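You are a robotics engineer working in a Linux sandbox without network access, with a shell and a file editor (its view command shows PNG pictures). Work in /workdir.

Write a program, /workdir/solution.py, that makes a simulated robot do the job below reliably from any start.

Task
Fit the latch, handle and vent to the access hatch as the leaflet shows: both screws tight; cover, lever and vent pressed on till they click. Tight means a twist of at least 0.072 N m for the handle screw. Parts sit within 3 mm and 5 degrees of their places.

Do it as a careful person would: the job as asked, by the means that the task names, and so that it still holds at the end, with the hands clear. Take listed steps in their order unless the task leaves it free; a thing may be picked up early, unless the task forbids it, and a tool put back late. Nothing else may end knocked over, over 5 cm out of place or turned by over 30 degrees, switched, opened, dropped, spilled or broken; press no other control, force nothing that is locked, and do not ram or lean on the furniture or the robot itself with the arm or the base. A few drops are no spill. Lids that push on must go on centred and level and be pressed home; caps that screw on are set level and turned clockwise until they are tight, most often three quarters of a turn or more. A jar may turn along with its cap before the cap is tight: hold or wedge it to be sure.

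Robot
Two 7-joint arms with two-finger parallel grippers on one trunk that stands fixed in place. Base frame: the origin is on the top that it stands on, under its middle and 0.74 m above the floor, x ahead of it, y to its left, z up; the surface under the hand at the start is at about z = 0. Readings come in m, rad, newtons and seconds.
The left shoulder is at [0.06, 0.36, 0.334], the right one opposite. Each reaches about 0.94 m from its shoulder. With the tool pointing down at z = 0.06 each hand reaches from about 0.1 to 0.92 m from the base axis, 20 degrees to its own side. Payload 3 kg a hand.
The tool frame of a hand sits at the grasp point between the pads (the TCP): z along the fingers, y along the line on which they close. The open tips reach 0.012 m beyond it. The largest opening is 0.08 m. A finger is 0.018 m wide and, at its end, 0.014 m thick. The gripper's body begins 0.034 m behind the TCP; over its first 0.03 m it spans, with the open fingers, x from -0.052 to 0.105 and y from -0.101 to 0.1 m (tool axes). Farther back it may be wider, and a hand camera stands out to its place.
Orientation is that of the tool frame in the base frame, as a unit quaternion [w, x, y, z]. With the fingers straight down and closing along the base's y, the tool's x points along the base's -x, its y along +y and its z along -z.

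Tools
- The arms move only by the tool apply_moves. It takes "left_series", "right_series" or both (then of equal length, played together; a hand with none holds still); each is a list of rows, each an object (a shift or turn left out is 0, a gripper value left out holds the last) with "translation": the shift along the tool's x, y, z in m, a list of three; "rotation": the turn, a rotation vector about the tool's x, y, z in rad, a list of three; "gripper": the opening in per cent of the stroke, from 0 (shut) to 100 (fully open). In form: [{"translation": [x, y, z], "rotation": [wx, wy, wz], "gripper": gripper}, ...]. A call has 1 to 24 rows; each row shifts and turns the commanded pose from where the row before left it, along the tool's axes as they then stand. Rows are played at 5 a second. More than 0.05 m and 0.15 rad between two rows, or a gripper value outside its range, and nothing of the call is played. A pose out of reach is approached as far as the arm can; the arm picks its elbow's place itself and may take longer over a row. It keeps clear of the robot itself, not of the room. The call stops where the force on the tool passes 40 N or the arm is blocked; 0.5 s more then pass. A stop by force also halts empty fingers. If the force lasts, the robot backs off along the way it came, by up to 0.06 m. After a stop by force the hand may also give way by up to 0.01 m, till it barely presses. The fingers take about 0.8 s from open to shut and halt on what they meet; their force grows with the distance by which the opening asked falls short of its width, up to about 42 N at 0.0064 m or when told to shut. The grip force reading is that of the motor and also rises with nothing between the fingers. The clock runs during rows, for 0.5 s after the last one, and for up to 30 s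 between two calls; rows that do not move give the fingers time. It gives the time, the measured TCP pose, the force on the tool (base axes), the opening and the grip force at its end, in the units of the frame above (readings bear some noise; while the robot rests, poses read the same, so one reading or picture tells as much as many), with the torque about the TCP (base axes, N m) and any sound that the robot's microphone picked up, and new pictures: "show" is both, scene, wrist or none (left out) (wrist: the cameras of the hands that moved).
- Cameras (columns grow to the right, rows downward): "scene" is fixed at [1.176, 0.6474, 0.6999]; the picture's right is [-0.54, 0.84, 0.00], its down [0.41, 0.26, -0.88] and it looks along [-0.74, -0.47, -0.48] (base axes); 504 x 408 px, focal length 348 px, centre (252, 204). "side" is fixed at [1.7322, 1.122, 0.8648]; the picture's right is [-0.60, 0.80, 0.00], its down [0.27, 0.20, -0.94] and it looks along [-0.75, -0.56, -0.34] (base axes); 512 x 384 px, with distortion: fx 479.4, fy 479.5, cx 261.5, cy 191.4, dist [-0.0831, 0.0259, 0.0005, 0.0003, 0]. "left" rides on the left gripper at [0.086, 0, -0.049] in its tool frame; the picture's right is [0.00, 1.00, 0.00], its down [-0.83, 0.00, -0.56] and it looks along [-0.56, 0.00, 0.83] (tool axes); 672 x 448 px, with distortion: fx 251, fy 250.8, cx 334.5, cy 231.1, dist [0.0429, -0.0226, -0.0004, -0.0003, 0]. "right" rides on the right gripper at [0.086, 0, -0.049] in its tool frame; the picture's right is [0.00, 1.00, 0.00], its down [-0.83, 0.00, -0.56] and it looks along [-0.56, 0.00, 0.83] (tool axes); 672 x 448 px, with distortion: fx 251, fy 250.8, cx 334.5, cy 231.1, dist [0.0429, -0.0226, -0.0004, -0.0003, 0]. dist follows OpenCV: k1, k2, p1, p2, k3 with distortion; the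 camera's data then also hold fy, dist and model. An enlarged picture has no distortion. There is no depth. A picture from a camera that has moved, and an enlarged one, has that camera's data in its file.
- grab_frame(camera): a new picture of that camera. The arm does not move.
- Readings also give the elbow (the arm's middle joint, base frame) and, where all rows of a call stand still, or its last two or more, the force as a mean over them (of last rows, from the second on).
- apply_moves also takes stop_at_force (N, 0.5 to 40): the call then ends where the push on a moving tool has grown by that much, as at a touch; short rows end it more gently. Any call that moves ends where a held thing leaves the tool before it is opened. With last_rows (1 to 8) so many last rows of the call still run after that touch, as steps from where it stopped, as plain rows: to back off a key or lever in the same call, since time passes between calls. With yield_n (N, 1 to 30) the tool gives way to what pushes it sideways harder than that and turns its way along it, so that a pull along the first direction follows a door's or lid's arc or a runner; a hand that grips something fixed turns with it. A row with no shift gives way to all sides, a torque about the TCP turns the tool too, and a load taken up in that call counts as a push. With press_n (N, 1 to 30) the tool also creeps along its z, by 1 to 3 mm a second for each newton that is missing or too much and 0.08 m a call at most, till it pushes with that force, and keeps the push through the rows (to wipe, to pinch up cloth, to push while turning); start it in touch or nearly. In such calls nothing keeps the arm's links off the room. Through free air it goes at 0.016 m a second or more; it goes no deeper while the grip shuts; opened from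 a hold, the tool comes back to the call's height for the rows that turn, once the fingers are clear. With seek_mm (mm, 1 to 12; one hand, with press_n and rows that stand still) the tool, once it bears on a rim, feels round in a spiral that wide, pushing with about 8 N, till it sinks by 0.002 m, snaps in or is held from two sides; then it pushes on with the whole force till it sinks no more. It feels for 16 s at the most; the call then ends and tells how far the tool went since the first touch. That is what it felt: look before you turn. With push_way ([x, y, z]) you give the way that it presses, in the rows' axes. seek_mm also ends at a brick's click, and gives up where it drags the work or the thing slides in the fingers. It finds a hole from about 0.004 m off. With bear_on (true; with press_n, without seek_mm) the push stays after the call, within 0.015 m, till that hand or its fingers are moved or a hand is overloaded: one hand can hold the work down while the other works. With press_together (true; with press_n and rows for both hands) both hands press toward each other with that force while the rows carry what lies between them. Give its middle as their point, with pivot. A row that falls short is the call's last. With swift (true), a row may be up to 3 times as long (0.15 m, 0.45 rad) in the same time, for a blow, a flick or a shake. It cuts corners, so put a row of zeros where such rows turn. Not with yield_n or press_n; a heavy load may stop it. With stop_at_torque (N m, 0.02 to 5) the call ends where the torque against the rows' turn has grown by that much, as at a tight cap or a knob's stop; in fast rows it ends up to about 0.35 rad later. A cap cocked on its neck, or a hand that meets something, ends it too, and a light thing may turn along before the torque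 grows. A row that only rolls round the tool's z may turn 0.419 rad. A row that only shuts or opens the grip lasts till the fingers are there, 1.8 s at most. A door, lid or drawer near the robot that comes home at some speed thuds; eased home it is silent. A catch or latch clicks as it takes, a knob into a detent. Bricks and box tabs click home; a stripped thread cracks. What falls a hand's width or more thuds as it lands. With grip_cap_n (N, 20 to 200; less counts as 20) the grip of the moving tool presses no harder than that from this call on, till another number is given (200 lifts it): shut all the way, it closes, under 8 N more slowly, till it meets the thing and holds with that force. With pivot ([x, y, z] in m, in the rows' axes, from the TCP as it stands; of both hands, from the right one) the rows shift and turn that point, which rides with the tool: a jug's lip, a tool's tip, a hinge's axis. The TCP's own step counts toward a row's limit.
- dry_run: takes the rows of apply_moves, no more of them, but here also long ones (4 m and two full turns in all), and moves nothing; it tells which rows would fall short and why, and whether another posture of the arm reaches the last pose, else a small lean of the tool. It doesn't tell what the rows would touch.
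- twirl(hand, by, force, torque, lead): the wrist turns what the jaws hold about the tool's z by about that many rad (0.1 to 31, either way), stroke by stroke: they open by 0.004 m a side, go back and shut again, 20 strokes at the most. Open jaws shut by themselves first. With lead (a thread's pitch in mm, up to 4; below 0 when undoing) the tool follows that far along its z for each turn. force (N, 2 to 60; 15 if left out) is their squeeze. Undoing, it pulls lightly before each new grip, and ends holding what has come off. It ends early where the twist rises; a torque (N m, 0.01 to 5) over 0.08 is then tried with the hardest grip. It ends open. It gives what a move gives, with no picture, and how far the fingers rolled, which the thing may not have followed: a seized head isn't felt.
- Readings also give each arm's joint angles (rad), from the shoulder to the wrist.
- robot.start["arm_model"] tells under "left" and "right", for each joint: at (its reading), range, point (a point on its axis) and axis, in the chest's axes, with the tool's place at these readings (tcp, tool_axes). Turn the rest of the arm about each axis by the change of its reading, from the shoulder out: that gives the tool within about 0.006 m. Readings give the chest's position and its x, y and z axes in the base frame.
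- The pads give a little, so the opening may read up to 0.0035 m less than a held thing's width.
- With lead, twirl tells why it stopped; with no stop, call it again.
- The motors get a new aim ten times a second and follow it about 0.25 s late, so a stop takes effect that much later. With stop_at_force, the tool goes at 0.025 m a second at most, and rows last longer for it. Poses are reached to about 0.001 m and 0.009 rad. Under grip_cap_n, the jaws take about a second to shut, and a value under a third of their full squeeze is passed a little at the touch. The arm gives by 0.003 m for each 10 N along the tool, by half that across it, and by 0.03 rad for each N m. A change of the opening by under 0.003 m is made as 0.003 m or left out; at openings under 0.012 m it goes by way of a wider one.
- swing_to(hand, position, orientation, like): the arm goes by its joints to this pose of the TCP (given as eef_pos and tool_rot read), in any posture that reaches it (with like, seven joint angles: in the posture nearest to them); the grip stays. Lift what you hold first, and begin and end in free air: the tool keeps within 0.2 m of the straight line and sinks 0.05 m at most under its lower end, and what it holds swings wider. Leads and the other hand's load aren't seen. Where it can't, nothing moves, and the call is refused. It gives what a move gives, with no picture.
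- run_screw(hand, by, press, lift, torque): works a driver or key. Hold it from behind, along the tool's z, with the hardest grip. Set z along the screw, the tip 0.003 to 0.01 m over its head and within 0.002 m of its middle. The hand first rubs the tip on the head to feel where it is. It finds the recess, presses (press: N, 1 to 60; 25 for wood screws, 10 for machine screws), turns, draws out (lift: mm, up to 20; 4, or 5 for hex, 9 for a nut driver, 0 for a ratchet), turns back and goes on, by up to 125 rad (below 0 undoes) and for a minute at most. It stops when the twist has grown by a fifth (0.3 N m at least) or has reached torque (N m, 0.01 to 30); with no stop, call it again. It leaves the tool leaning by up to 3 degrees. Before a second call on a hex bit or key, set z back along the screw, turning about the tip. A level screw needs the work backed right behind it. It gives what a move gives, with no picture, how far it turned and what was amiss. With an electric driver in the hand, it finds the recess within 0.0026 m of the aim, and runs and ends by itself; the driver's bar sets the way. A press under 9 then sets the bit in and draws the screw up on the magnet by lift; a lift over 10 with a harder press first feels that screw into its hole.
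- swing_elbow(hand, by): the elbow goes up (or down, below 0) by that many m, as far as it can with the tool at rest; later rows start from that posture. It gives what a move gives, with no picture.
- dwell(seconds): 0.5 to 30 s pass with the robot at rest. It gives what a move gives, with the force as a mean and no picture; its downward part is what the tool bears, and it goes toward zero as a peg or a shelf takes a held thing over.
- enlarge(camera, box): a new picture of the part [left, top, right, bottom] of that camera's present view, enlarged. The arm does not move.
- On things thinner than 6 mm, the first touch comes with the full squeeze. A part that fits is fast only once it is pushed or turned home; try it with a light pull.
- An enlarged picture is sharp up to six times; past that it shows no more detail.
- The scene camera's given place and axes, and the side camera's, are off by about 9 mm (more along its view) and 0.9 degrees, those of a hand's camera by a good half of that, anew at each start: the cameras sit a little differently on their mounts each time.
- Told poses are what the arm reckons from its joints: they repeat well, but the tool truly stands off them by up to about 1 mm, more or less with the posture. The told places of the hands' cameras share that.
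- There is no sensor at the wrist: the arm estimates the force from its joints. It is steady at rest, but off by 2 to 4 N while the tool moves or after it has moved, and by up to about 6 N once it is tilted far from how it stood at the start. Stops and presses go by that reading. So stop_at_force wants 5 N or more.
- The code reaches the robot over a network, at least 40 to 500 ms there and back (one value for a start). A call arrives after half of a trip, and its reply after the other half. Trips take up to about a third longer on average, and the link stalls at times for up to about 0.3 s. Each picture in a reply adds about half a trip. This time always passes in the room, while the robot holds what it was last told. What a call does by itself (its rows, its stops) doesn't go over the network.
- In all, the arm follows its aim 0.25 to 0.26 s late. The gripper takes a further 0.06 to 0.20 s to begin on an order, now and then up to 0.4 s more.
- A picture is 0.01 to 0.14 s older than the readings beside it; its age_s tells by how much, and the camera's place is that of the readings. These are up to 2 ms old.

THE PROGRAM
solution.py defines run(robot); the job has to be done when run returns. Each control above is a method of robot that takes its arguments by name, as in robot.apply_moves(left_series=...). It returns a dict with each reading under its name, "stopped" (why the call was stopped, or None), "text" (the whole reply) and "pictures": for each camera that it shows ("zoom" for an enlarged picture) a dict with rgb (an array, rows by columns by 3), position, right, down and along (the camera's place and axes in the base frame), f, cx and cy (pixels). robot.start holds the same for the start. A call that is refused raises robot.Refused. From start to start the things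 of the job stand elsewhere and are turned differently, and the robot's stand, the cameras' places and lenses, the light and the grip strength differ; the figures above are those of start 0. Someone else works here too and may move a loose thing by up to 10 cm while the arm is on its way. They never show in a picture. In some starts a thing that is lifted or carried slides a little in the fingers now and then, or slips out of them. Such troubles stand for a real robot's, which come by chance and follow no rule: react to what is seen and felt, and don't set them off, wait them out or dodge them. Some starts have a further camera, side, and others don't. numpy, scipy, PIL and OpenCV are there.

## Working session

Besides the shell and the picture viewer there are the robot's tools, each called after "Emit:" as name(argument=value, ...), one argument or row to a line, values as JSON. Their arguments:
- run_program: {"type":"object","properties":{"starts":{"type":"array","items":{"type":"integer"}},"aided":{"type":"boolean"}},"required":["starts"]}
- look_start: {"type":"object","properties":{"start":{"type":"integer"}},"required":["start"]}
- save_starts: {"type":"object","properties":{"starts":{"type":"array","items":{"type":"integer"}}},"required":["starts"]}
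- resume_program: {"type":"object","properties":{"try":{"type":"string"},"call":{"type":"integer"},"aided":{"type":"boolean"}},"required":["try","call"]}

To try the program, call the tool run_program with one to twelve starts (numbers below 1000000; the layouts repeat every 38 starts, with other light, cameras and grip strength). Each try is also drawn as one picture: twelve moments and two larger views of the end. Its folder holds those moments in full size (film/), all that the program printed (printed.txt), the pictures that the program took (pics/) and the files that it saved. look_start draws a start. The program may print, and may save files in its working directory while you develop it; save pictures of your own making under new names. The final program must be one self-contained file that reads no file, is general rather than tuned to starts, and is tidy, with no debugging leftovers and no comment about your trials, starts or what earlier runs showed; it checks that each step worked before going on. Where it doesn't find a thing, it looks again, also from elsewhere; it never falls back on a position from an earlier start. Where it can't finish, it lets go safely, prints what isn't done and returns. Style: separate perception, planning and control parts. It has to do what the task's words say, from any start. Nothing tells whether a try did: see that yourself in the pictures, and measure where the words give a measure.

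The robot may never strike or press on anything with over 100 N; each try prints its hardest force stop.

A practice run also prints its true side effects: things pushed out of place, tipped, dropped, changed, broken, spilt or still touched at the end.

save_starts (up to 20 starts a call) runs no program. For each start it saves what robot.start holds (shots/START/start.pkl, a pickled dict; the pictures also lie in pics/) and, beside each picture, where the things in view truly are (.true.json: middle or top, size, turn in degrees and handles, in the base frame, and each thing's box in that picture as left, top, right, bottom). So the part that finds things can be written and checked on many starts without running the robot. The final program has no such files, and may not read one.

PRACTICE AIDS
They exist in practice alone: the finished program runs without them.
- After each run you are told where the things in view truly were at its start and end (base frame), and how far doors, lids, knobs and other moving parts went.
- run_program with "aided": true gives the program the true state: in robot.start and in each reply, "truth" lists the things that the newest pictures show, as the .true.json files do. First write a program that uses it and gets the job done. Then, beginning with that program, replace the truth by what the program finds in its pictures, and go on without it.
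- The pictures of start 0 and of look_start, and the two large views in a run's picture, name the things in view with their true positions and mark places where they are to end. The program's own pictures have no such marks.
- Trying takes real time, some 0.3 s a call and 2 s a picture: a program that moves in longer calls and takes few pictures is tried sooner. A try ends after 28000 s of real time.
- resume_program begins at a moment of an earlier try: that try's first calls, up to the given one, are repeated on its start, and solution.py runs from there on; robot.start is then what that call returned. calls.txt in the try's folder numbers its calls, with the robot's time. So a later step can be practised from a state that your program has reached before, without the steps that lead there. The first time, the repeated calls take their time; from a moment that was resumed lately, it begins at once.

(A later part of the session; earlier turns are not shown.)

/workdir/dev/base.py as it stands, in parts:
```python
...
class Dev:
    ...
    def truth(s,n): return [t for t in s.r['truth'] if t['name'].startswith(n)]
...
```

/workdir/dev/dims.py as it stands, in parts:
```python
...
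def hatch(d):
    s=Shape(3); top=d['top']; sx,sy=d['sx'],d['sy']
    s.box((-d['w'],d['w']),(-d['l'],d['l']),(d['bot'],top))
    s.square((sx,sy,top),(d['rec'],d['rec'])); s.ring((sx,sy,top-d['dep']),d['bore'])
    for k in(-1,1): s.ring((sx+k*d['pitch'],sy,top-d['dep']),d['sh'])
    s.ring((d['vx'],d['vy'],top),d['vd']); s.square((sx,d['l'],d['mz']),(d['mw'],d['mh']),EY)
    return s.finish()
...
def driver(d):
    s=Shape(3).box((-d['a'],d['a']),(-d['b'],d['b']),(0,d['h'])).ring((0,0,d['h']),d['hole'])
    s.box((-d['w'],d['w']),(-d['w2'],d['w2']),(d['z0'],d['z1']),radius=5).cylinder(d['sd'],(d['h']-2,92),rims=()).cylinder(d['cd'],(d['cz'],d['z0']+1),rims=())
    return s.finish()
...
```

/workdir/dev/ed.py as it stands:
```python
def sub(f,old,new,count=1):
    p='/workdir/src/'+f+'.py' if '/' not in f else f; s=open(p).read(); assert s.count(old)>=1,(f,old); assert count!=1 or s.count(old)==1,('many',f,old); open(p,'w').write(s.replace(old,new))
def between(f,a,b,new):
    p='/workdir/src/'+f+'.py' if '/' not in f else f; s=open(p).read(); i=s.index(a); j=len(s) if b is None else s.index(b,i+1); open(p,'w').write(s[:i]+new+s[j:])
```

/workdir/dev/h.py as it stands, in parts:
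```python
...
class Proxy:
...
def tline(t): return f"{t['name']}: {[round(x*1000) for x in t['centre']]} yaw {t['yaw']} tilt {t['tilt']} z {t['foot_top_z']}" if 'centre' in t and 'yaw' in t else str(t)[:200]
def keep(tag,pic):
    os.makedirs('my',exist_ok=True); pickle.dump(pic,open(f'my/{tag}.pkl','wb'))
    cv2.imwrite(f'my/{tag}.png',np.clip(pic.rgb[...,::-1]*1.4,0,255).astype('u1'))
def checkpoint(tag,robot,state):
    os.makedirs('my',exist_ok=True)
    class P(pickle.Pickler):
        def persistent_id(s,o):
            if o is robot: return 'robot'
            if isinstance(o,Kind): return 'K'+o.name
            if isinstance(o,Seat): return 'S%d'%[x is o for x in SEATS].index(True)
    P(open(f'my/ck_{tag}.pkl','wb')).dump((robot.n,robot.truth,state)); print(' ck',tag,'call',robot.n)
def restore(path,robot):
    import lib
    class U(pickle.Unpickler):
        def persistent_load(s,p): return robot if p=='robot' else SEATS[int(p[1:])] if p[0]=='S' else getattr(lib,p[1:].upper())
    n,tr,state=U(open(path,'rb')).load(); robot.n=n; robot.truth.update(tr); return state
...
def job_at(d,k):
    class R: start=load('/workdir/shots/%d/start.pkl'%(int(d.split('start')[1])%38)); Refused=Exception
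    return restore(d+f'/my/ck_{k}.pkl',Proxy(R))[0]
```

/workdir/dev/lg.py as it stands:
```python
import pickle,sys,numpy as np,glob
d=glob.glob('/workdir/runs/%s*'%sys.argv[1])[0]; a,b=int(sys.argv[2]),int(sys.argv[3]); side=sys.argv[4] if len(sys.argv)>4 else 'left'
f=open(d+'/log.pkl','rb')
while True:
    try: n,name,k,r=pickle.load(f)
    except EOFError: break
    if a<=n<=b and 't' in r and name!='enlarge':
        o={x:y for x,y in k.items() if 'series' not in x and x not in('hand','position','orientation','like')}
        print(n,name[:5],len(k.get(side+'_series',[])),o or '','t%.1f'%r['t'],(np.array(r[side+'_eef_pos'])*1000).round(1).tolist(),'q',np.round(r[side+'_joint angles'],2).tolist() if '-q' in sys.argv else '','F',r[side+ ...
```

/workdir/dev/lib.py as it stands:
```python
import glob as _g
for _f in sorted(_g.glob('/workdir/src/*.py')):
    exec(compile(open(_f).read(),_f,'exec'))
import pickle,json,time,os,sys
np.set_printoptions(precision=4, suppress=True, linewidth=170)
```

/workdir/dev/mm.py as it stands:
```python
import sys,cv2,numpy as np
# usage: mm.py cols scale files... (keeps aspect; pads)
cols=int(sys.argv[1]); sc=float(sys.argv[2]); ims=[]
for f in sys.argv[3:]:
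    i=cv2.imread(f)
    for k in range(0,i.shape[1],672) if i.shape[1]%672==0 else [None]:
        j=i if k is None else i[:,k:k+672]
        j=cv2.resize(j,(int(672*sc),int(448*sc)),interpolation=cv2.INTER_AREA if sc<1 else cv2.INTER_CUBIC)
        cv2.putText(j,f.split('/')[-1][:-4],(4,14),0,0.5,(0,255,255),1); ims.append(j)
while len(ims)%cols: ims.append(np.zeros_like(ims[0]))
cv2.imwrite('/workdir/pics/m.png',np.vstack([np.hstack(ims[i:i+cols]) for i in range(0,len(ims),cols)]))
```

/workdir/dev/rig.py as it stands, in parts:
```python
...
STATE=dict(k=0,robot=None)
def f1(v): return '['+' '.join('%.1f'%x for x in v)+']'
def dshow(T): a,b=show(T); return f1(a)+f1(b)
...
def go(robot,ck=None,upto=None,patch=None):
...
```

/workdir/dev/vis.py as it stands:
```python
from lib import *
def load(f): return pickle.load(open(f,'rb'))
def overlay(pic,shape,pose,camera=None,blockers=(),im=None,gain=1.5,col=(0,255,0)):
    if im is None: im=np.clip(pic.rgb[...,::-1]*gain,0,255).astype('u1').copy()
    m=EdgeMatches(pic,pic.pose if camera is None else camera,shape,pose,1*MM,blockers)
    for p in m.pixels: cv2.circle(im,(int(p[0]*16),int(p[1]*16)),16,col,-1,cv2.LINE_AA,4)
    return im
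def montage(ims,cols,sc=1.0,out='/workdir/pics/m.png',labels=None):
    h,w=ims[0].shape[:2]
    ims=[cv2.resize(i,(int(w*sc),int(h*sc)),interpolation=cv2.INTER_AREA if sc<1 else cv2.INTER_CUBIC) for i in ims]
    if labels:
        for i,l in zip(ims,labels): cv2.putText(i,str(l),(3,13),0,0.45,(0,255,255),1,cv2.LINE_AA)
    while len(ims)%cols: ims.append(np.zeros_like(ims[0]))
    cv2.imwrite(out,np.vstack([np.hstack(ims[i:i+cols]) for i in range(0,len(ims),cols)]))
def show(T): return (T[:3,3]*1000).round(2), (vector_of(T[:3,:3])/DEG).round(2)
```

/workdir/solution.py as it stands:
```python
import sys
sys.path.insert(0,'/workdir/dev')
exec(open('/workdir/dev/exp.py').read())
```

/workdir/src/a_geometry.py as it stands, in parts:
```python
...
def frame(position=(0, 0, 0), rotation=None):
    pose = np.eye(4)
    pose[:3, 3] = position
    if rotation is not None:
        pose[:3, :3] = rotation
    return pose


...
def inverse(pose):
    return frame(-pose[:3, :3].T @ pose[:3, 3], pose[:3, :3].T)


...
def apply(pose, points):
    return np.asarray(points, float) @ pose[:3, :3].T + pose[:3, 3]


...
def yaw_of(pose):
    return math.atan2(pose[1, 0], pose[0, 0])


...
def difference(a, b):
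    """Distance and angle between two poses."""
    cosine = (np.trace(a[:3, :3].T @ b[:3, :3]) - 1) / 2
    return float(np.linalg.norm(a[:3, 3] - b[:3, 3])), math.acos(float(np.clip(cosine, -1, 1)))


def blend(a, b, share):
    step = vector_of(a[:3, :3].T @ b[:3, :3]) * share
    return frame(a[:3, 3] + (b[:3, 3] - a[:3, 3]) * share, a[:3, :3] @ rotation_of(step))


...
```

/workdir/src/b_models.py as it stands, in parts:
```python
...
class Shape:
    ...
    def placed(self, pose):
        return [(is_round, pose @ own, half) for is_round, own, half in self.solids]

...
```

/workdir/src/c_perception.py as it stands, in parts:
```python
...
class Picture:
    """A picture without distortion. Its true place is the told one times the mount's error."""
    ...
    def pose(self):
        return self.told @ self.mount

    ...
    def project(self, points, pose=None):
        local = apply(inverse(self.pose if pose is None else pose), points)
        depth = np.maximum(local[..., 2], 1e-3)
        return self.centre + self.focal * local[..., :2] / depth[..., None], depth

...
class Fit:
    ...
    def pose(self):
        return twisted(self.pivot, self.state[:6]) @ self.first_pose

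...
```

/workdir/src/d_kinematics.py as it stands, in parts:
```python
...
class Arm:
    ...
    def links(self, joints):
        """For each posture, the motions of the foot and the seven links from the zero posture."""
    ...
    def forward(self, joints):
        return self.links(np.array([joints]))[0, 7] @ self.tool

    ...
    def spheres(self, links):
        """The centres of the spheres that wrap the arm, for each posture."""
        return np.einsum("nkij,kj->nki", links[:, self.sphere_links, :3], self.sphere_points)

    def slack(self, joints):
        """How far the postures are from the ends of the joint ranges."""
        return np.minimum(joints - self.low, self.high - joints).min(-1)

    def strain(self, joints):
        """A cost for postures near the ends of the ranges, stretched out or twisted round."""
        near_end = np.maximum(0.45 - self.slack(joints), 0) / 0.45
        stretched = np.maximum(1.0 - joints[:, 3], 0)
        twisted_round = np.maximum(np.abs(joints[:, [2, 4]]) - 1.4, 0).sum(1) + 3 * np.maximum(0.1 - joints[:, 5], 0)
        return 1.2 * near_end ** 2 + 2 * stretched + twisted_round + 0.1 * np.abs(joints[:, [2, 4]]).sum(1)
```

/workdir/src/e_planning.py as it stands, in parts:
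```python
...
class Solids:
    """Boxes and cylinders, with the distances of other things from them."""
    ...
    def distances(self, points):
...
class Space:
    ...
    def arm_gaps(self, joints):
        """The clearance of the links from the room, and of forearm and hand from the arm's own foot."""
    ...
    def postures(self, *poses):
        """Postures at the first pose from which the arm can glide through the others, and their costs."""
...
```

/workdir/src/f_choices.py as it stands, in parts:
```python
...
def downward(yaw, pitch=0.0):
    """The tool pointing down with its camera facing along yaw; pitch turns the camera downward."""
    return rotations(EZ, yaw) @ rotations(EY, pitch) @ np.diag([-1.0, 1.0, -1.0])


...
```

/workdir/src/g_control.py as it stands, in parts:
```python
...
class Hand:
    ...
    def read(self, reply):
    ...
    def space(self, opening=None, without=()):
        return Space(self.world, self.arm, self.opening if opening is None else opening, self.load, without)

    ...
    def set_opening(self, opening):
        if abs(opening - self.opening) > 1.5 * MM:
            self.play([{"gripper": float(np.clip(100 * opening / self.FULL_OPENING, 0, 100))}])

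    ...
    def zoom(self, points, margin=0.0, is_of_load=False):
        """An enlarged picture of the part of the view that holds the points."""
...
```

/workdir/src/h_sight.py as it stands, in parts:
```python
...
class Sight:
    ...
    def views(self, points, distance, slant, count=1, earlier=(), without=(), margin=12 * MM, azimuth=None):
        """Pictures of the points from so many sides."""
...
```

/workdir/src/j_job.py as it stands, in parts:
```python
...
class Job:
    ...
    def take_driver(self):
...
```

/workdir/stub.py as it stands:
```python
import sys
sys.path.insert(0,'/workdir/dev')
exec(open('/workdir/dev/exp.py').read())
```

```bash
cd /workdir; python3 dev/lg.py 027_start88 156 174 left -q; ls runs/027_start88/film; grep -l "leant" runs/*/log.txt
```

```text
157 swing 0  t265.5 [456.9, 149.9, 130.8] q [0.46, 0.09, 0.02, 2.57, -0.0, 0.47, -2.7] F [-0.5, -0.7, 0.2] gap 51.2 
160 swing 0  t268.1 [599.4, 108.9, 254.9] q [0.42, 0.22, 0.02, 1.99, -0.0, 0.93, -2.7] F [-1.2, -0.9, -1.2] gap 51.2 
162 swing 0  t270.4 [456.4, 150.7, 133.1] q [0.53, 0.07, -0.04, 2.62, -0.07, 0.38, -2.65] F [0.9, -1.8, -0.7] gap 51.2 
165 apply 2  t272.2 [456.9, 150.8, 112.8] q [0.62, 0.13, -0.13, 2.62, -0.04, 0.33, -2.67] F [-1.8, -1.8, 0.0] gap 51.2 
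168 apply 1  t273.7 [456.9, 150.5, 113.0] q [0.62, 0.13, -0.13, 2.62, -0.04, 0.33, -2.67] F [-1.9, -2.2, -0.2] gap 51.2 
169 apply 14 {'stop_at_force': 8} t277.2 [460.2, 148.8, 74.5] q [0.6, 0.26, -0.1, 2.6, -0.01, 0.21, -2.68] F [-0.5, -1.3, -0.6] gap 51.2 
170 apply 1  t278.1 [461.8, 148.3, 76.6] q [0.59, 0.26, -0.1, 2.59, -0.01, 0.21, -2.68] F [-4.3, -1.1, 0.5] gap 51.2 
171 apply 3 {'stop_at_force': 8} t279.4 [456.3, 150.6, 70.9] q [0.6, 0.26, -0.1, 2.6, -0.02, 0.21, -2.67] F [0.6, -0.7, 0.1] gap 51.2 
172 apply 1  t280.6 [456.6, 150.5, 70.9] q [0.59, 0.26, -0.1, 2.6, -0.02, 0.2, -2.68] F [0.0, -1.1, 1.0] gap 57.3 
173 apply 4  t282.1 [456.9, 150.4, 101.2] q [0.6, 0.17, -0.1, 2.62, -0.04, 0.29, -2.66] F [-0.1, -1.4, 1.5] gap 57.3 
174 swing 0  t283.4 [459.4, 149.9, 150.8] q [0.58, 0.04, -0.09, 2.56, 0.0, 0.53, -2.66] F [-0.8, -0.6, -0.1] gap 57.3 
00_0s.png
01_25s.png
02_55s.png
03_93s.png
04_121s.png
05_155s.png
06_205s.png
07_262s.png
08_329s.png
09_408s.png
10_503s.png
11_593s.png
runs/027_start88/log.txt
```

```bash
cd /workdir/dev; cat > t35.py <<'E'
import lib
from h import *
d='/workdir/runs/027_start88'
job=job_at(d,4); w=job.world; hand=job.hand; arm=hand.arm
print('driver',w.driver.pose[:3,3], 'hatch',w.hatch.pose[:3,3])
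for q in ([0.62, 0.13, -0.13, 2.62, -0.04, 0.33, -2.67],[0.6, 0.26, -0.1, 2.6, -0.01, 0.21, -2.68],[0.6, 0.26, -0.1, 2.6, -0.02, 0.21, -2.67],[0.46, 0.09, 0.02, 2.57, -0.0, 0.47, -2.7]):
    q=np.array([q]); c=arm.spheres(arm.links(q))[0]
    S=Solids(DRIVER.shape.placed(w.driver.pose))
    g=S.distances(c).min(-1)-arm.radii
    print(np.round(g*1000).astype(int), hand.space(without=w.parts).arm_gaps(q))
    i=np.argmin(g); print(i,arm.sphere_links[i],c[i], 'elbow',apply(arm.links(q)[0,3],arm.elbow),'wrist',apply(arm.links(q)[0,5],arm.wrist))
print(arm.low,arm.high)
E
python3 t35.py; python3 mm.py 2 1 ../runs/027_start88/film/07_262s.png ../runs/027_start88/film/08_329s.png
```

```text
driver [0.2935 0.0904 0.006 ] hatch [ 0.5175  0.1091 -0.    ]
[243 242 248 266 293 309 345 388 391 419 324 259 195 118 144 187  35  77 136 133 107] [0.0266]
16 5 [0.3296 0.1367 0.3115] elbow [0.1654 0.2976 0.6369] wrist [0.3649 0.1972 0.3138]
[243 242 248 265 294 297 327 365 359 389 289 223 159  79 109 158  -4  52 118 107  89] [-0.0115]
16 5 [0.3304 0.1329 0.2709] elbow [0.1971 0.276  0.6184] wrist [0.3647 0.1939 0.2729]
[243 242 248 265 294 297 327 365 359 389 289 223 159  79 109 158  -4  52 118 106  89] [-0.0117]
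16 5 [0.3298 0.1332 0.2707] elbow [0.1971 0.276  0.6184] wrist [0.3647 0.1939 0.2729]
[243 242 248 257 301 313 351 396 401 429 341 277 214 141 164 204  64  99 152 162 133] [0.0562]
16 5 [0.3484 0.1309 0.3395] elbow [0.1582 0.3093 0.6414] wrist [0.3807 0.193  0.3394]
[-2.8623 -1.7279 -2.8623  0.1047 -2.8623 -0.576  -3.6477] [2.8623 1.7279 2.8623 3.0369 2.8623 3.1241 2.0769]
```

View /workdir/pics/m.png

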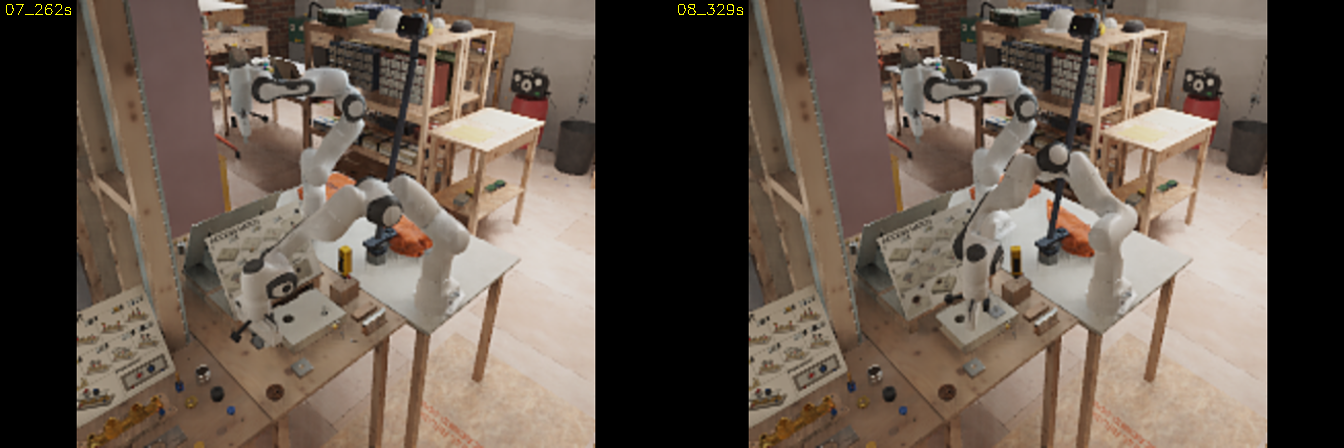

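```bash
cd /workdir/dev; cat > t36.py <<'E'
import lib,glob
from h import *
res=[]
for d in sorted(glob.glob('/workdir/runs/02[67]_*')):
    st=load('/workdir/shots/%d/start.pkl'%(int(d.split('start')[1])%38))
    f=open(d+'/log.pkl','rb'); prev=None; arms={s:Arm(st,s) for s in('left','right')}
    while True:
        try: n,name,k,r=pickle.load(f)
        except EOFError: break
        if 'left_eef_pos' not in r or name=='enlarge': continue
        if prev is not None and name=='apply_moves':
          for s in arms:
            if s+'_series' in k:
                arm=arms[s]; q0=np.array(prev[s+'_joint angles']); q1=np.array(r[s+'_joint angles'])
                a,b=arm.forward(q0),arm.forward(q1); dist,ang=difference(a,b)
                if dist<0.004: continue
                q=q0
                for sh in np.linspace(0,1,4)[1:]:
                    J=arm.postures(blend(a,b,sh),np.arange(q[6]-0.6,q[6]+0.6,0.004))
                    if not len(J): break
                    q=J[np.argmin(np.linalg.norm(J-q,axis=1))]
                c=arm.spheres(arm.links(np.array([q,q1]))); e=np.linalg.norm(c[0]-c[1],axis=1)
                res.append((dist,np.abs(q-q1).max(),e[8:10].max(),e[13:].max(),n,d[-7:],q0,q1,q))
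        prev=r
R=np.array([r[:4] for r in res]); print(len(R))
for p in (50,80,90,95,99,100): print(p,np.percentile(R,p,axis=0).round(3))
for r in sorted(res,key=lambda r:-r[3])[:14]: print(np.round(r[:4],3),r[4],r[5],'\n   ',r[6].round(2),r[7].round(2),r[8].round(2))
E
python3 t36.py
```

```text
430
50 [0.04  0.009 0.001 0.001]
80 [0.069 0.017 0.002 0.001]
90 [0.08  0.034 0.004 0.002]
95 [0.087 0.07  0.005 0.004]
99 [0.173 0.873 0.053 0.025]
100 [0.274 1.642 0.297 0.197]
[0.041 1.642 0.271 0.197] 113 start77 
    [ 2.01 -0.57 -1.47  2.59  1.98 -0.18 -0.06] [ 1.44  0.1  -0.96  2.57  0.96  0.58  1.1 ] [ 2.35 -0.84 -1.74  2.25  2.3  -0.58 -0.54]
[0.044 1.566 0.28  0.194] 104 start88 
    [ 2.05 -0.49 -1.54  2.62  1.97 -0.12  0.04] [ 1.66  0.13 -1.21  2.58  0.98  0.58  1.11] [ 2.32 -0.83 -1.74  2.28  2.24 -0.58 -0.45]
[0.105 1.476 0.254 0.173] 91 tart105 
    [ 1.57 -0.5  -1.03  2.64  1.83 -0.21 -2.98] [ 1.2   0.08 -0.75  2.58  1.    0.51 -1.97] [ 2.22 -0.81 -1.62  2.31  2.15 -0.58 -3.45]
[0.114 1.279 0.297 0.171] 91 start85 
    [ 1.79 -0.54 -1.21  2.52  1.91 -0.25 -3.12] [ 1.4   0.28 -0.95  2.41  1.09  0.69 -2.05] [ 2.15 -0.79 -1.5   2.35  1.98 -0.53 -3.33]
[0.227 0.236 0.007 0.026] 90 tart105 
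    [ 1.84 -0.75 -1.25  2.88  2.19 -0.47 -3.28] [ 1.57 -0.5  -1.03  2.64  1.83 -0.21 -2.98] [ 1.58 -0.48 -1.06  2.58  2.05 -0.2  -3.21]
[0.274 0.411 0.063 0.021] 233 start85 
    [ 1.37 -0.14 -0.94  2.72  2.69 -0.28 -0.99] [ 1.15  0.24 -0.78  2.35  1.69  0.24 -1.49] [ 1.53  0.41 -1.19  2.36  1.76  0.42 -1.43]
[0.079 0.159 0.005 0.018] 228 start85 
    [-0.24  0.14  0.68  2.79  2.76 -0.4  -0.09] [ 0.41  0.39  0.18  2.8   2.3  -0.14  0.52] [ 0.42  0.4   0.14  2.77  2.43 -0.15  0.36]
[0.164 0.137 0.007 0.015] 103 start88 
    [ 1.77 -0.65 -1.17  2.9   2.28 -0.38 -0.1 ] [ 2.05 -0.49 -1.54  2.62  1.97 -0.12  0.04] [ 2.07 -0.5  -1.57  2.59  2.09 -0.14 -0.09]
[0.08  0.112 0.027 0.014] 178 start85 
    [ 1.38  0.56 -0.78  2.63  1.3   0.4  -1.14] [ 1.87  0.33 -1.37  2.76  0.81  0.45 -0.78] [ 1.9   0.41 -1.38  2.75  0.92  0.51 -0.86]
[0.176 0.12  0.003 0.013] 112 start77 
    [ 1.81 -0.68 -1.21  2.88  2.28 -0.41 -0.18] [ 2.01 -0.57 -1.47  2.59  1.98 -0.18 -0.06] [ 2.02 -0.57 -1.5   2.57  2.09 -0.18 -0.18]
[0.07  0.102 0.016 0.011] 106 start12 
    [-1.68 -0.34  2.08  2.76 -2.16 -0.36  1.04] [-1.04 -0.3   1.49  2.7  -2.53 -0.55  1.48] [-1.04 -0.36  1.47  2.72 -2.44 -0.58  1.37]
[0.251 0.08  0.004 0.009] 90 start85 
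    [ 1.87 -0.78 -1.26  2.88  2.15 -0.5  -3.27] [ 1.79 -0.54 -1.21  2.52  1.91 -0.25 -3.12] [ 1.79 -0.52 -1.22  2.51  1.98 -0.24 -3.2 ]
[0.08  0.059 0.019 0.008] 190 start88 
    [ 1.25  0.64 -0.88  2.55  1.32  0.63  0.05] [ 1.57  0.42 -1.28  2.65  0.96  0.66  0.3 ] [ 1.6   0.48 -1.31  2.64  1.01  0.71  0.26]
[0.07  0.071 0.01  0.008] 110 start77 
    [ 2.15 -0.35 -1.56  2.92  2.09 -0.02  0.03] [ 1.81 -0.68 -1.21  2.88  2.28 -0.41 -0.18] [ 1.82 -0.71 -1.21  2.89  2.22 -0.44 -0.1 ]
```

```bash
cd /workdir; python3 dev/mm.py 3 0.85 runs/027_start77/my/08[6-9]_* runs/027_start77/my/09[01]_* runs/027_start85/my/08[4589]_* runs/027_start77/my/099_* runs/027_start85/my/095_*;  python3 dev/lg.py 027_start77 295 314 left;  python3 dev/lg.py 027_start85 284 303 left; tail -22 runs/027_start77/printed.txt | cut -c1-200
```

```text
295 swing 0  t478.6 [426.1, 135.0, 306.8] q  F [-0.5, -0.9, -2.4] gap 42.1 
296 apply 2  t479.6 [426.3, 134.7, 277.8] q  F [-0.1, 0.3, -2.2] gap 42.1 
299 apply 1  t480.8 [425.1, 135.3, 272.8] q  F [-0.3, 0.1, -2.1] gap 42.1 
302 apply 1  t481.9 [425.1, 135.5, 271.8] q  F [-0.1, 0.4, -2.0] gap 42.1 
303 run_s 0 {'by': 120, 'press': 10, 'lift': 4, 'torque': 0.12} t554.4 [427.3, 134.1, 252.9] q  F [0.5, 0.2, -5.1] gap 42.1 the bit has found no recess
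304 apply 3  t555.6 [427.1, 134.5, 297.6] q  F [-0.5, 1.1, -3.7] gap 42.1 
305 swing 0  t556.8 [465.8, 130.1, 306.9] q  F [-0.8, 0.3, -2.7] gap 42.1 
306 apply 2  t557.8 [465.9, 130.2, 278.2] q  F [-0.2, 0.4, -3.0] gap 42.1 
309 apply 1  t559.0 [468.8, 128.6, 272.3] q  F [-0.1, 1.0, -2.9] gap 42.1 
312 apply 1  t560.2 [468.8, 128.9, 271.3] q  F [0.1, 0.6, -3.3] gap 42.1 
313 run_s 0 {'by': 120, 'press': 10, 'lift': 4, 'torque': 0.12} t586.0 [465.7, 131.0, 258.5] q  F [-0.1, 0.0, -3.5] gap 42.1 it turns freely and follows no thread
314 apply 3  t587.2 [465.4, 131.3, 303.4] q  F [-0.9, 0.4, -3.7] gap 42.1 
284 swing 0  t566.6 [484.6, 129.6, 305.9] q  F [-1.1, 0.0, -3.2] gap 42.0 
285 apply 2  t568.8 [485.1, 129.3, 277.6] q  F [0.0, 0.1, -1.3] gap 42.0 
288 apply 1  t571.2 [485.8, 130.1, 271.8] q  F [-1.7, 0.2, -1.5] gap 42.0 
291 apply 1  t573.8 [485.9, 130.2, 270.6] q  F [-1.8, -0.6, -1.6] gap 42.0 
292 run_s 0 {'by': 120, 'press': 10, 'lift': 4, 'torque': 0.12} t607.4 [482.5, 128.6, 258.5] q  F [-2.8, -0.2, -3.7] gap 42.0 the twist has grown
293 apply 3  t609.1 [482.2, 128.8, 305.0] q  F [-1.7, -0.2, -4.4] gap 42.0 
294 swing 0  t611.3 [523.9, 125.9, 305.8] q  F [-1.2, -1.2, -3.1] gap 42.0 
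295 apply 2  t612.7 [524.2, 126.2, 278.0] q  F [-0.8, 0.0, -1.4] gap 42.0 
298 apply 1  t615.5 [527.6, 128.0, 272.1] q  F [-1.0, -1.4, -3.0] gap 42.0 
301 apply 1  t617.9 [527.3, 128.0, 271.4] q  F [-1.2, -1.4, -2.9] gap 42.0 
302 run_s 0 {'by': 120, 'press': 10, 'lift': 4, 'torque': 0.12} t654.5 [522.6, 127.1, 258.7] q  F [-1.4, -0.7, -5.1] gap 42.0 the twist has grown
303 apply 3  t656.1 [522.2, 127.3, 304.9] q  F [-2.0, 0.0, -1.8] gap 42.0 
T put the driver back: the driver does not go into its holder.
T fit the rose cover: the rose cover is 0.5 mm beside its seat and 3.0 mm out of it.
T fit the rose cover: the rose cover is 0.8 mm beside its seat and 3.2 mm out of it.
T fit the rose cover: the rose cover is 1.3 mm beside its seat and 3.0 mm out of it.
T fit the rose cover: the rose cover is 1.9 mm beside its seat and 3.0 mm out of it.
T fit the rose cover: the rose cover is 1.5 mm beside its seat and 2.9 mm out of it.
T fit the rose cover: the rose cover is 1.7 mm beside its seat and 2.8 mm out of it.
GAVE UP fit the rose cover
END real 1178 calls 487 t 834.9
```

View /workdir/pics/m.png

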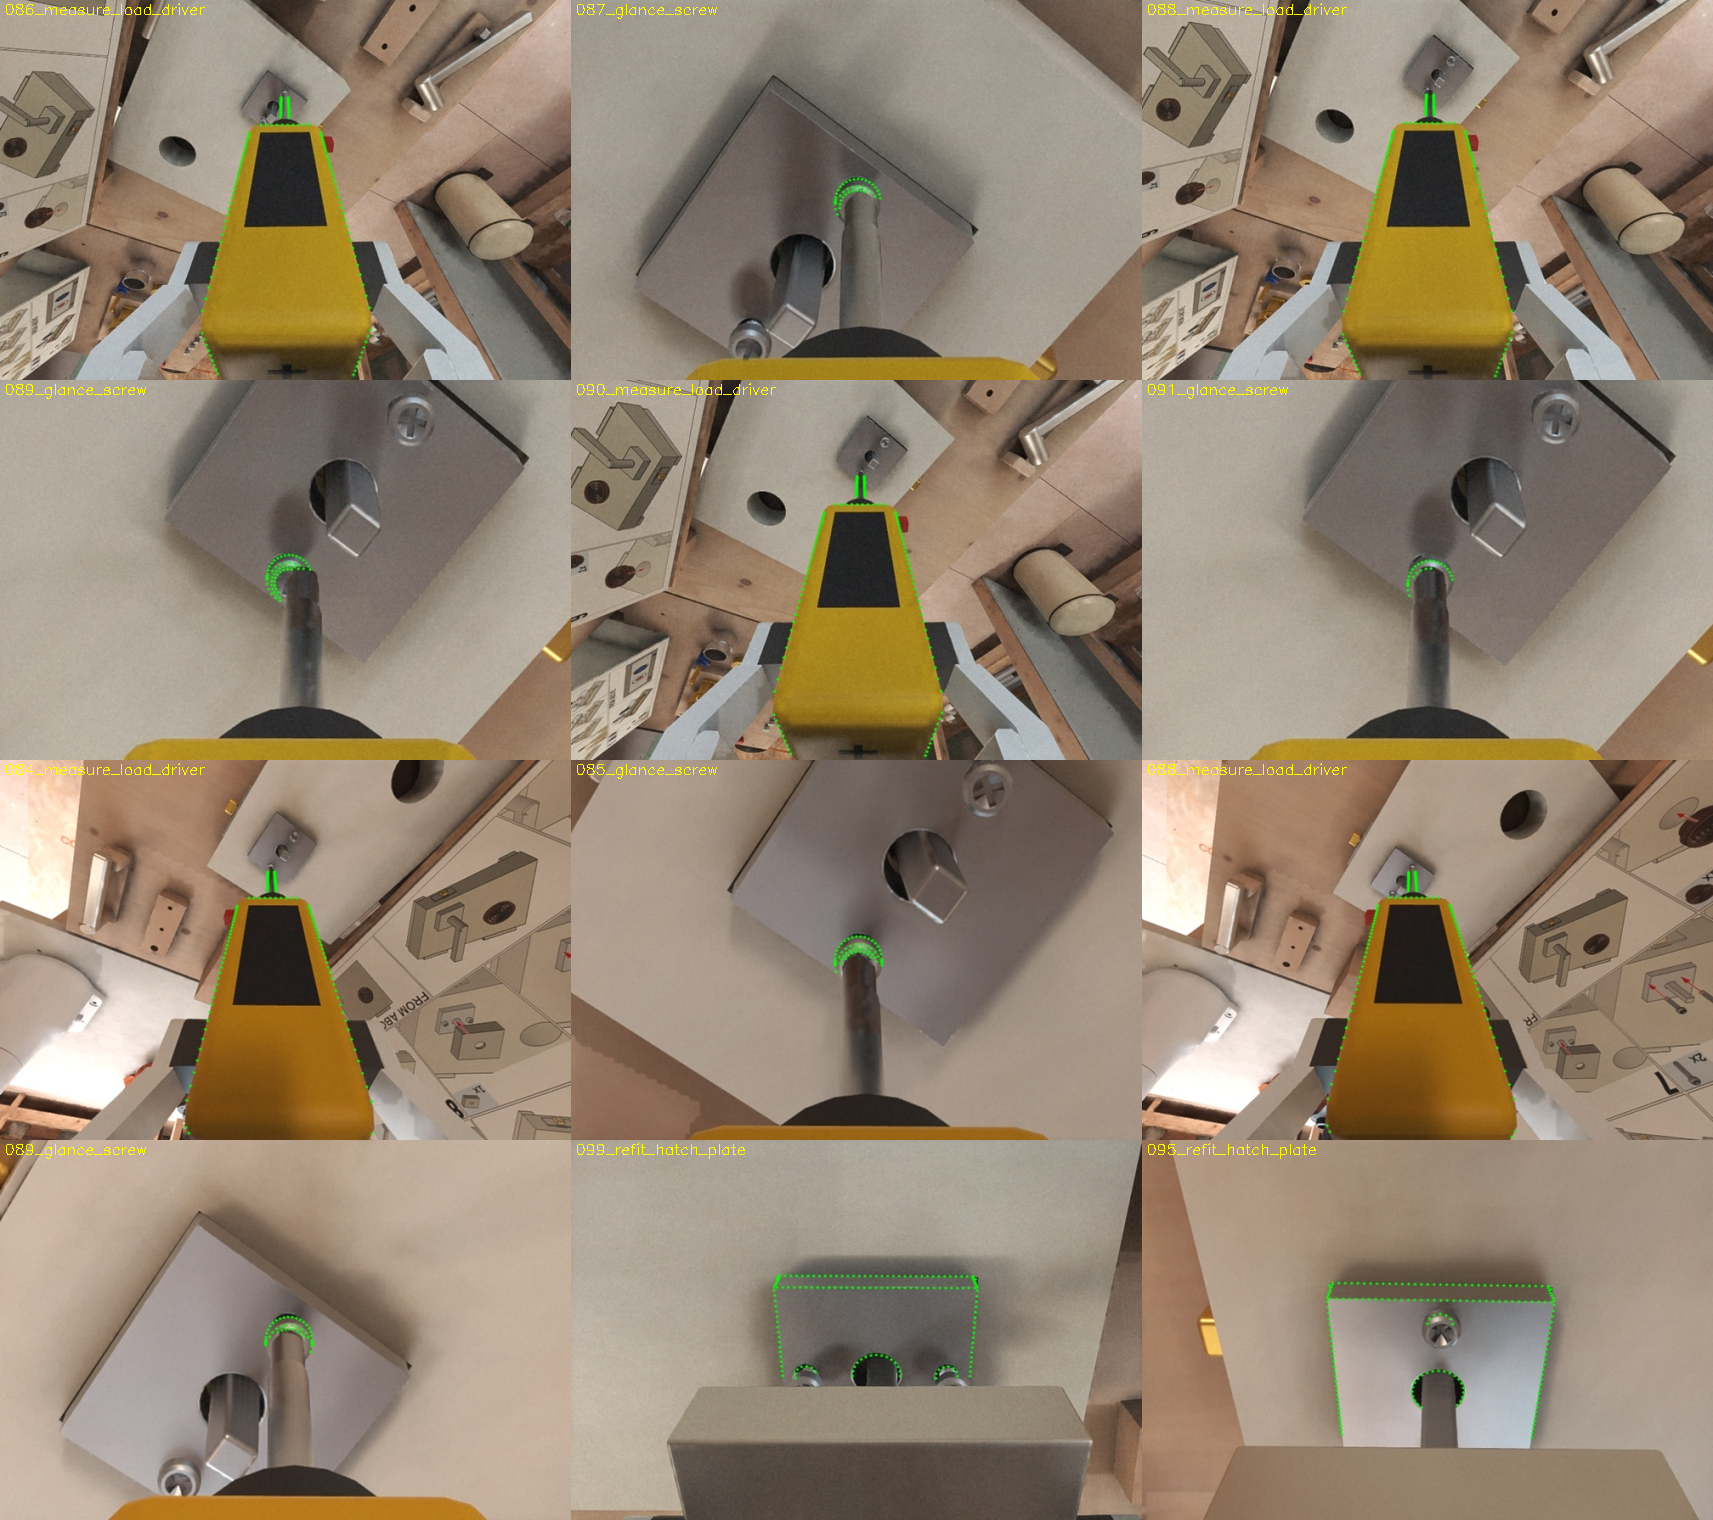

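```bash
cd /workdir/dev; cat > e1.py <<'E'
from ed import *
between('e_planning','    def postures(self, *poses):','    def best_posture','''    def postures(self, *poses):
        """Postures at the first pose from which the arm can glide through the others, and their costs.

        In a glide the arm goes on to whichever posture is nearest.
        """
        later = None
        for index, pose in reversed(list(enumerate(poses))):
            joints = self.arm.postures(pose)
            costs = np.where(self.arm.slack(joints) > 0.1, self.arm.strain(joints), np.inf)
            if later is not None:
                distance, angle = difference(pose, poses[index + 1])
                nearest = np.linalg.norm(joints[:, None] - later[0], axis=-1).argmin(1)
                is_smooth = np.abs(joints - later[0][nearest]).max(1) < 0.2 + 6 * distance + 1.5 * angle
                costs = np.maximum(costs, np.where(is_smooth, later[1][nearest], np.inf))
            good = np.nonzero(costs < np.inf)[0]
            if len(good):
                costs[good[self.arm_gaps(joints[good]) < 0]] = np.inf
            later = joints, costs
            if not np.any(costs < np.inf):
                break
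        return joints[costs < np.inf], costs[costs < np.inf]

''')
E
python3 e1.py; grep -n "ck " ../runs/027_start85/log.txt; cat ../src/f_choices.py; cat vis.py; python3 - <<'E'
import json
t=json.load(open('/workdir/shots/9/pics/000_scene.true.json')) if __import__('os').path.exists('/workdir/shots/9/pics/000_scene.true.json') else None
print([x for x in (t if isinstance(t,list) else t.get('things',[])) if 'driver' in x['name']] if t else __import__('os').listdir('/workdir/shots/9/pics'))
E
```

```text
3: ck 1 call 45
17: ck 2 call 74
38: ck 3 call 113
52: ck 4 call 139
66: ck 5 call 165
94: ck 6 call 217
124: ck 7 call 270
135:  #292 t607 REPLY the twist has grown heard: click | turned: 0.0 z 258.5 F [-2.8 -0.2 -3.7]
136: ck 8 call 293
142:  #302 t654 REPLY the twist has grown heard: click | turned: 0.0 z 258.7 F [-1.4 -0.7 -5.1]
143: ck 9 call 303
144:STEP 9 put the driver back real 889
147: ck 10 call 309
162: ck 11 call 344


# ======================================================================================
# Planning: views and grasps
# ======================================================================================

def downward(yaw, pitch=0.0):
    """The tool pointing down with its camera facing along yaw; pitch turns the camera downward."""
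    return rotations(EZ, yaw) @ rotations(EY, pitch) @ np.diag([-1.0, 1.0, -1.0])


def cheapest(space, now, options, count=1, limit=12):
    """Of options (cost, poses), so many of the best that the arm can reach, as (cost, poses, posture)."""
    found = []
    for cost, poses in sorted(options, key=lambda option: option[0]):
        if len(found) >= limit or len(found) >= count and cost >= found[count - 1][0]:
            break
        posture, strain = space.best_posture(now, *poses)
        if posture is not None:
            found = sorted([*found, (cost + strain, poses, posture)], key=lambda option: option[0])
    return found[:count]


def plan_views(hand, points, distance, slant, earlier=(), azimuth=None, without=()):
    """Tool poses that show the points well, and from another side than earlier eyes did."""
    space, solids, middle = hand.space(), hand.world.solids(without), points.mean(0)
    offset = place_of(hand.told_mount)
    options = []
    for around, lean, scale in itertools.product(np.arange(16) * math.pi / 8, (0, -14 * DEG, 14 * DEG), (1, 1.4, 1.9)):
        way = bearing(around, slant + lean)
        eye = middle + way * distance * scale
        cost = 5 * hidden(points, eye, solids).mean() + abs(lean) + 1.5 * (scale - 1)
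        cost += sum(4 * max(0.0, 0.8 - angle_between(way, other - middle)) for other in earlier)
        cost += 0 if azimuth is None else 2 * abs(wrap(around - azimuth))
        rotation = downward(around + math.pi, max(0.0, 26 * DEG - slant - lean) + min(0.0, 45 * DEG - slant - lean))
        pose = frame(eye - rotation @ offset, rotation)
        options.append((cost + 0.2 * difference(pose, hand.pose)[1], [pose]))
    free = space.gaps([poses[0] for _, poses in options]) > Space.FREE + 5 * MM
    return cheapest(space, hand.joints, itertools.compress(options, free), 4)


def plan_rest(hand):
    """A pose high over the arm's own foot, out of the other arm's way."""
    side = np.sign(hand.arm.shoulder[1])
    return frame(hand.arm.shoulder + (0.27, 0.14 * side, 0.17), downward(0.5 * side))


class Grasps:
    """Ways to hold a part: tool poses in its frame, the points pinched, the widths there and costs."""

    TIP = 12 * MM

    def __init__(self, rows):
        self.poses, self.points, self.widths, self.costs = (np.array(column) for column in zip(*rows))

    @classmethod
    def in_use(cls, hand):
        return cls([(inverse(hand.load[1]), np.zeros(3), hand.opening + 1 * MM, 0.0)])


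@functools.lru_cache(maxsize=None)
def grasps_of(kind):
    """All the ways to hold a kind of part in which only the pads touch it."""
    rows, own = [], Solids(kind.shape.solids)
    for rank, (point, axis, width, past) in enumerate(kind.pinches):
        spots = [(0, depth) for depth in np.linspace(3 * MM, Grasps.TIP - past, 7 if past < 9 * MM else 1)]
        spots += [(side * 4.5 * MM, depth * MM) for side in (-1, 1) for depth in (5, 8.4) if 0 < past < 9 * MM]
        poses, costs = [], []
        for sign, angle, (across, depth) in itertools.product((1, -1), np.arange(48) * 7.5 * DEG, spots):
            rotation = rotations(axis, angle) @ axes_from(np.cross(axis, EY if axis[0] == 1 else EX), sign * axis)
            shallow = (depth - 3 * MM) / max(Grasps.TIP - past - 3 * MM, 1 * MM)
            poses.append(frame(point - rotation @ (across, 0, depth), rotation))
            costs.append(0.15 * rank + 0.8 * shallow ** 2 + 40 * abs(across))
        gaps = own.gaps(hand_solids(round(width / MM + 3)), poses)
        clear = (gaps[:, 4:].min(1) > 1 * MM) & (gaps[:, :4].min(1) > 0.8 * MM)
        rows += [(poses[i], point, width, costs[i]) for i in np.nonzero(clear)[0]]
    return Grasps(rows)


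Reach = collections.namedtuple("Reach", "cost grasp held opening tool out over is_nudged")


class Access:
    """The ways in which a hand can get at a part that is at some pose, to take it or to leave it there.

    Empty, the hand comes from "out" or goes there; with the part it passes through "over".
    The part travels the given way for its last stretch. With a nudge, a turn about the vertical
    and a shift toward one finger, the hand stands off by so much and the closing fingers move the part.
    """

    def __init__(self, hand, kind, pose, play, without=(), way=-0.03 * EZ, grasps=None, wanted=True, nudge=(0, 0)):
        self.hand, self.kind, self.pose, self.way, self.without = hand, kind, pose, way, without
        self.grasps = grasps = grasps or grasps_of(kind)
        self.part, self.solved, self.is_nudged = Solids(kind.shape.placed(pose)), {}, any(nudge)
        copies = pose @ np.array(kind.symmetries)
        upward = np.einsum("ci,gij->gcj", copies[:, 2, :3], grasps.poses[:, :3, :3])
        lean, roll = np.arccos(-upward[..., 2].clip(-1, 1)), np.arcsin(np.abs(upward[..., 1]).clip(0, 1))
        possible = (lean < 62 * DEG) & (roll < (8 if kind.is_round else 40) * DEG) & np.reshape(wanted, (-1, 1))
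        self.grasp, self.copy = np.nonzero(possible)
        self.costs = 0.6 * (lean[possible] / (30 * DEG)) ** 2 + 2 * roll[possible]
        self.tools = copies[self.copy] @ grasps.poses[self.grasp]
        room = play + 2 * abs(nudge[1]) + min(2 * kind.radius, 0.06) * math.sin(abs(nudge[0]))
        self.openings = np.minimum(grasps.widths[self.grasp] + room, hand.FULL_OPENING)
        if self.is_nudged:
            points = np.einsum("nij,nj->ni", copies[self.copy, :3, :3], grasps.points[self.grasp]) + copies[self.copy, :3, 3]
            self.tools[:, :3, 3] -= points
            self.tools = turn(EZ, nudge[0]) @ self.tools
            self.tools[:, :3, 3] += points + unit(self.tools[:, :3, 1] * (1, 1, 0)) * nudge[1]
        self.obstacles = hand.world.obstacles(hand.side, without)
        for opening in set(self.openings):
            these = np.nonzero(self.openings == opening)[0]
            self.costs[these] += self.tightness(opening, self.tools[these])
        self.priors = np.full(len(grasps.costs), np.inf)
        np.minimum.at(self.priors, self.grasp, self.costs)
        self.usable = self.priors < np.inf

    def tightness(self, opening, tools):
        fingers = hand_solids(round(opening / MM))
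        gaps = self.obstacles.gaps(fingers, tools, 8 * MM, 0.0) - Space.BODY_MARGIN
        tips, body = gaps[:, :4].min(1), gaps[:, 4:].min(1)
        free = (tips > 0.5 * MM) & (body > 0)
        if self.is_nudged and free.any():
            free[free] = self.part.gaps(fingers, tools[free], 2 * MM).min(1) > 1.5 * MM
        return np.where(free, 0.4 * np.maximum(1 - tips / (2 * MM), 0) + 0.5 * np.maximum(1 - body / (6 * MM), 0), np.inf)

    def way_out(self, space, tool):
        """The poses by which the empty hand gets clear: straight up, or first back along the fingers."""
        for back in (0, 0.025, 0.045, 0.08):
            turning = tool @ shift(z=-back)
            poses = [blend(tool, turning, share) for share in np.linspace(0, 1, 7)[1:-1]]
            poses += [moved(turning, EZ * height) for height in np.arange(0, 0.25, 0.01)]
            gaps = np.minimum(space.hand_gaps(poses), self.part.gaps(space.hand, poses).min(1))
            free = np.nonzero(np.minimum(gaps, space.hand.lowest(poses) - Space.CLUTTER)[8:] > Space.FREE + 4 * MM)[0]
            if len(free) and gaps[:8 + free[0]].min() > 0:
                return [turning, poses[8 + free[0]]] if back else [poses[8 + free[0]]]
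        return None

    def way_over(self, space, tool):
        """The poses by which the hand gets clear with the part. It may brush what the part lay against."""
        start = moved(tool, -self.way)
        upright = self.way[2] < 0
        for back in (0, 0.025, 0.045, 0.08) if upright else (0,):
            lifted = tool if back else start
            turning = moved(lifted, EZ * 3 * MM) @ shift(z=-back) if back else start
            over = space.lifted(turning)
            if over is not None:
                poses = [blend(a, b, share) for a, b in ((tool, turning), (turning, over)) for share in np.arange(1, 9) / 8]
                brushing = self.obstacles.gaps(space.carried, [tool, *poses]).min(1)
                if space.hand_gaps(poses).min() > -0.5 * MM and brushing.min() > min(brushing[0], 0) - 2 * MM:
                    return [turning, over]
        return None

    def reach(self, row):
        hand, index, tool = self.hand, self.grasp[row], self.tools[row]
        empty = Space(hand.world, hand.arm, self.openings[row], None, self.without)
        held = inverse(self.kind.symmetries[self.copy[row]] @ self.grasps.poses[index])
        loaded = Space(hand.world, hand.arm, self.grasps.widths[index], (self.kind, held), self.without)
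        if self.is_nudged:
            before, after = (self.obstacles.gaps(loaded.carried, [pose]).min() for pose in (self.pose @ inverse(held), tool))
            if after < min(before, 0) - 1.5 * MM:
                return None
        if not len(empty.postures(tool)[0]):
            return None
        out = self.way_out(empty, tool)
        over = out and self.way_over(loaded, tool)
        if not over:
            return None
        cost = self.costs[row] + empty.best_posture(hand.joints, *out[::-1], tool, *over)[1]
        return Reach(cost, index, held, self.openings[row], tool, out, over, self.is_nudged) if cost < np.inf else None

    def solve(self, index):
        """The best reach with one of the grasps, or None."""
        if index not in self.solved:
            rows, best = np.nonzero((self.grasp == index) & (self.costs < np.inf))[0], None
            priors = self.costs[rows] + [0.3 * difference(self.tools[row], self.hand.pose)[1] for row in rows]
            for prior, row in sorted(zip(priors, rows)):
                if best is not None and prior >= best.cost:
                    break
                reach = self.reach(row)
                best = reach if best is None or reach and reach.cost < best.cost else best
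            self.solved[index] = best
        return self.solved[index]


class Choice:
    """Accesses to several places as one. Each comes with the cost of choosing it."""

    def __init__(self, options):
        self.options, self.grasps = options, options[0][1].grasps
        self.priors = np.min([cost + access.priors for cost, access in options], 0)
        self.usable = self.priors < np.inf

    def solve(self, index):
        reaches = [reach._replace(cost=reach.cost + cost) for cost, access in self.options
                   if access.usable[index] and (reach := access.solve(index))]
        return min(reaches, key=lambda reach: reach.cost, default=None)


def best_transfer(*accesses, patience=40):
    """The cost and the reaches of the best grasp that serves at all the places, or None."""
    grasps = accesses[0].grasps
    priors = grasps.costs + sum(access.priors for access in accesses)
    best, found = None, 0
    for _ in range(patience):
        index = np.argmin(priors)
        if priors[index] == np.inf or best is not None and (priors[index] > best[0] - 0.5 or found > 5):
            break
        reaches = list(itertools.takewhile(bool, (access.solve(index) for access in accesses)))
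        alike = np.einsum("gij,ij->g", grasps.poses[:, :3, :3], grasps.poses[index, :3, :3]) > 2.9
        priors[alike] += 0.05 if len(reaches) == len(accesses) else 0.7
        priors[index] = np.inf
        if len(reaches) == len(accesses):
            found += 1
            cost = grasps.costs[index] + sum(reach.cost for reach in reaches)
            best = (cost, *reaches) if best is None or cost < best[0] else best
    return best
from lib import *
def load(f): return pickle.load(open(f,'rb'))
def overlay(pic,shape,pose,camera=None,blockers=(),im=None,gain=1.5,col=(0,255,0)):
    if im is None: im=np.clip(pic.rgb[...,::-1]*gain,0,255).astype('u1').copy()
    m=EdgeMatches(pic,pic.pose if camera is None else camera,shape,pose,1*MM,blockers)
    for p in m.pixels: cv2.circle(im,(int(p[0]*16),int(p[1]*16)),16,col,-1,cv2.LINE_AA,4)
    return im
def montage(ims,cols,sc=1.0,out='/workdir/pics/m.png',labels=None):
    h,w=ims[0].shape[:2]
    ims=[cv2.resize(i,(int(w*sc),int(h*sc)),interpolation=cv2.INTER_AREA if sc<1 else cv2.INTER_CUBIC) for i in ims]
    if labels:
        for i,l in zip(ims,labels): cv2.putText(i,str(l),(3,13),0,0.45,(0,255,255),1,cv2.LINE_AA)
    while len(ims)%cols: ims.append(np.zeros_like(ims[0]))
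    cv2.imwrite(out,np.vstack([np.hstack(ims[i:i+cols]) for i in range(0,len(ims),cols)]))
def show(T): return (T[:3,3]*1000).round(2), (vector_of(T[:3,:3])/DEG).round(2)
[{'name': 'electric cross screwdriver', 'centre': [0.293, 0.091, 0.159], 'size': [0.042, 0.042, 0.134], 'yaw': 180.0, 'tilt': 0, 'foot_top_z': [0.092, 0.226], 'box': [260, 213, 276, 240]}]
```

```bash
cd /workdir; cat > dev/exp.py <<'E'
from rig import *
def run(robot):
    robot=Proxy(robot); job,first,STATE['k']=restore('/workdir/runs/027_start85/my/ck_7.pkl',robot); STATE['robot']=robot
    hand,w,sight=job.hand,job.world,job.sight; hand.read(robot.start); d=w.driver
    def tr(tag):
        r=robot.grab_frame(camera='scene'); robot.grab_frame(camera=hand.side)
        builtins.print(tag,[tline(t) for t in [robot.truth.get('electric cross screwdriver')]+robot.truth.get('screws',[]) if t])
    tr('start')
    hand.set_opening(0.08)
    P=[]
    for zs,dist,sl in (((0.06,0.13),0.16,65),((0.1,0.23),0.22,60)):
        pts=apply(w.bench,[(x,y,z) for x in(-.022,.022) for y in(-.022,.022) for z in zs])
        for az in (0,90,45):
            try: P+=sight.views(pts,dist,sl*DEG,1,(),[d],5*MM,yaw_of(w.bench)+az*DEG)
            except Trouble as e: builtins.print(e)
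    for i,p in enumerate(P): keep('stand%d'%i,p)
    job.take_driver(); tr('taken')
    builtins.print('tool',dshow(hand.pose),'driver',dshow(hand.pose@hand.load[1]),'held',dshow(inverse(hand.load[1])))
    place=apply(w.hatch.pose,(0.0,-0.04,0.055+0.195+0.04))
    for i,yaw in enumerate((0,60,120,180)):
        pose=frame(place,downward(yaw_of(hand.pose)+math.pi+(yaw>0)*60*DEG))
        try:
            hand.go(pose)
        except Trouble as e: builtins.print(e); continue
        D=hand.pose@hand.load[1]
        p=hand.zoom(apply(D,DRIVER.corners),0.01,True); p.tool=hand.pose; keep('body%d'%i,p)
        p=hand.zoom(apply(D,[(0,0,0),(0,0,0.11)]),0.01,True); p.tool=hand.pose; keep('tip%d'%i,p)
        sc=Picture(robot.start['pictures']['scene']) if 'scene' in robot.start['pictures'] else Picture(load('/workdir/shots/9/start.pkl')['pictures']['scene'])
        for nm,pt in(('stip',place-EZ*0.17),('stop',place-EZ*0.04)):
            c=sc.project(pt)[0]
            p=Picture(robot.enlarge(camera='scene',box=[c[0]-42,c[1]-34,c[0]+42,c[1]+34])['pictures']['zoom']); p.tool=hand.pose; keep(nm+str(i),p)
        tr('yaw%d'%i); builtins.print('  est centre',f1(apply(D,(0,0,.153))*1000),'tool',dshow(hand.pose))
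    checkpoint('x',robot,(job,7,STATE['k']))
E
cp stub.py solution.py
```

```text
(no output)
```

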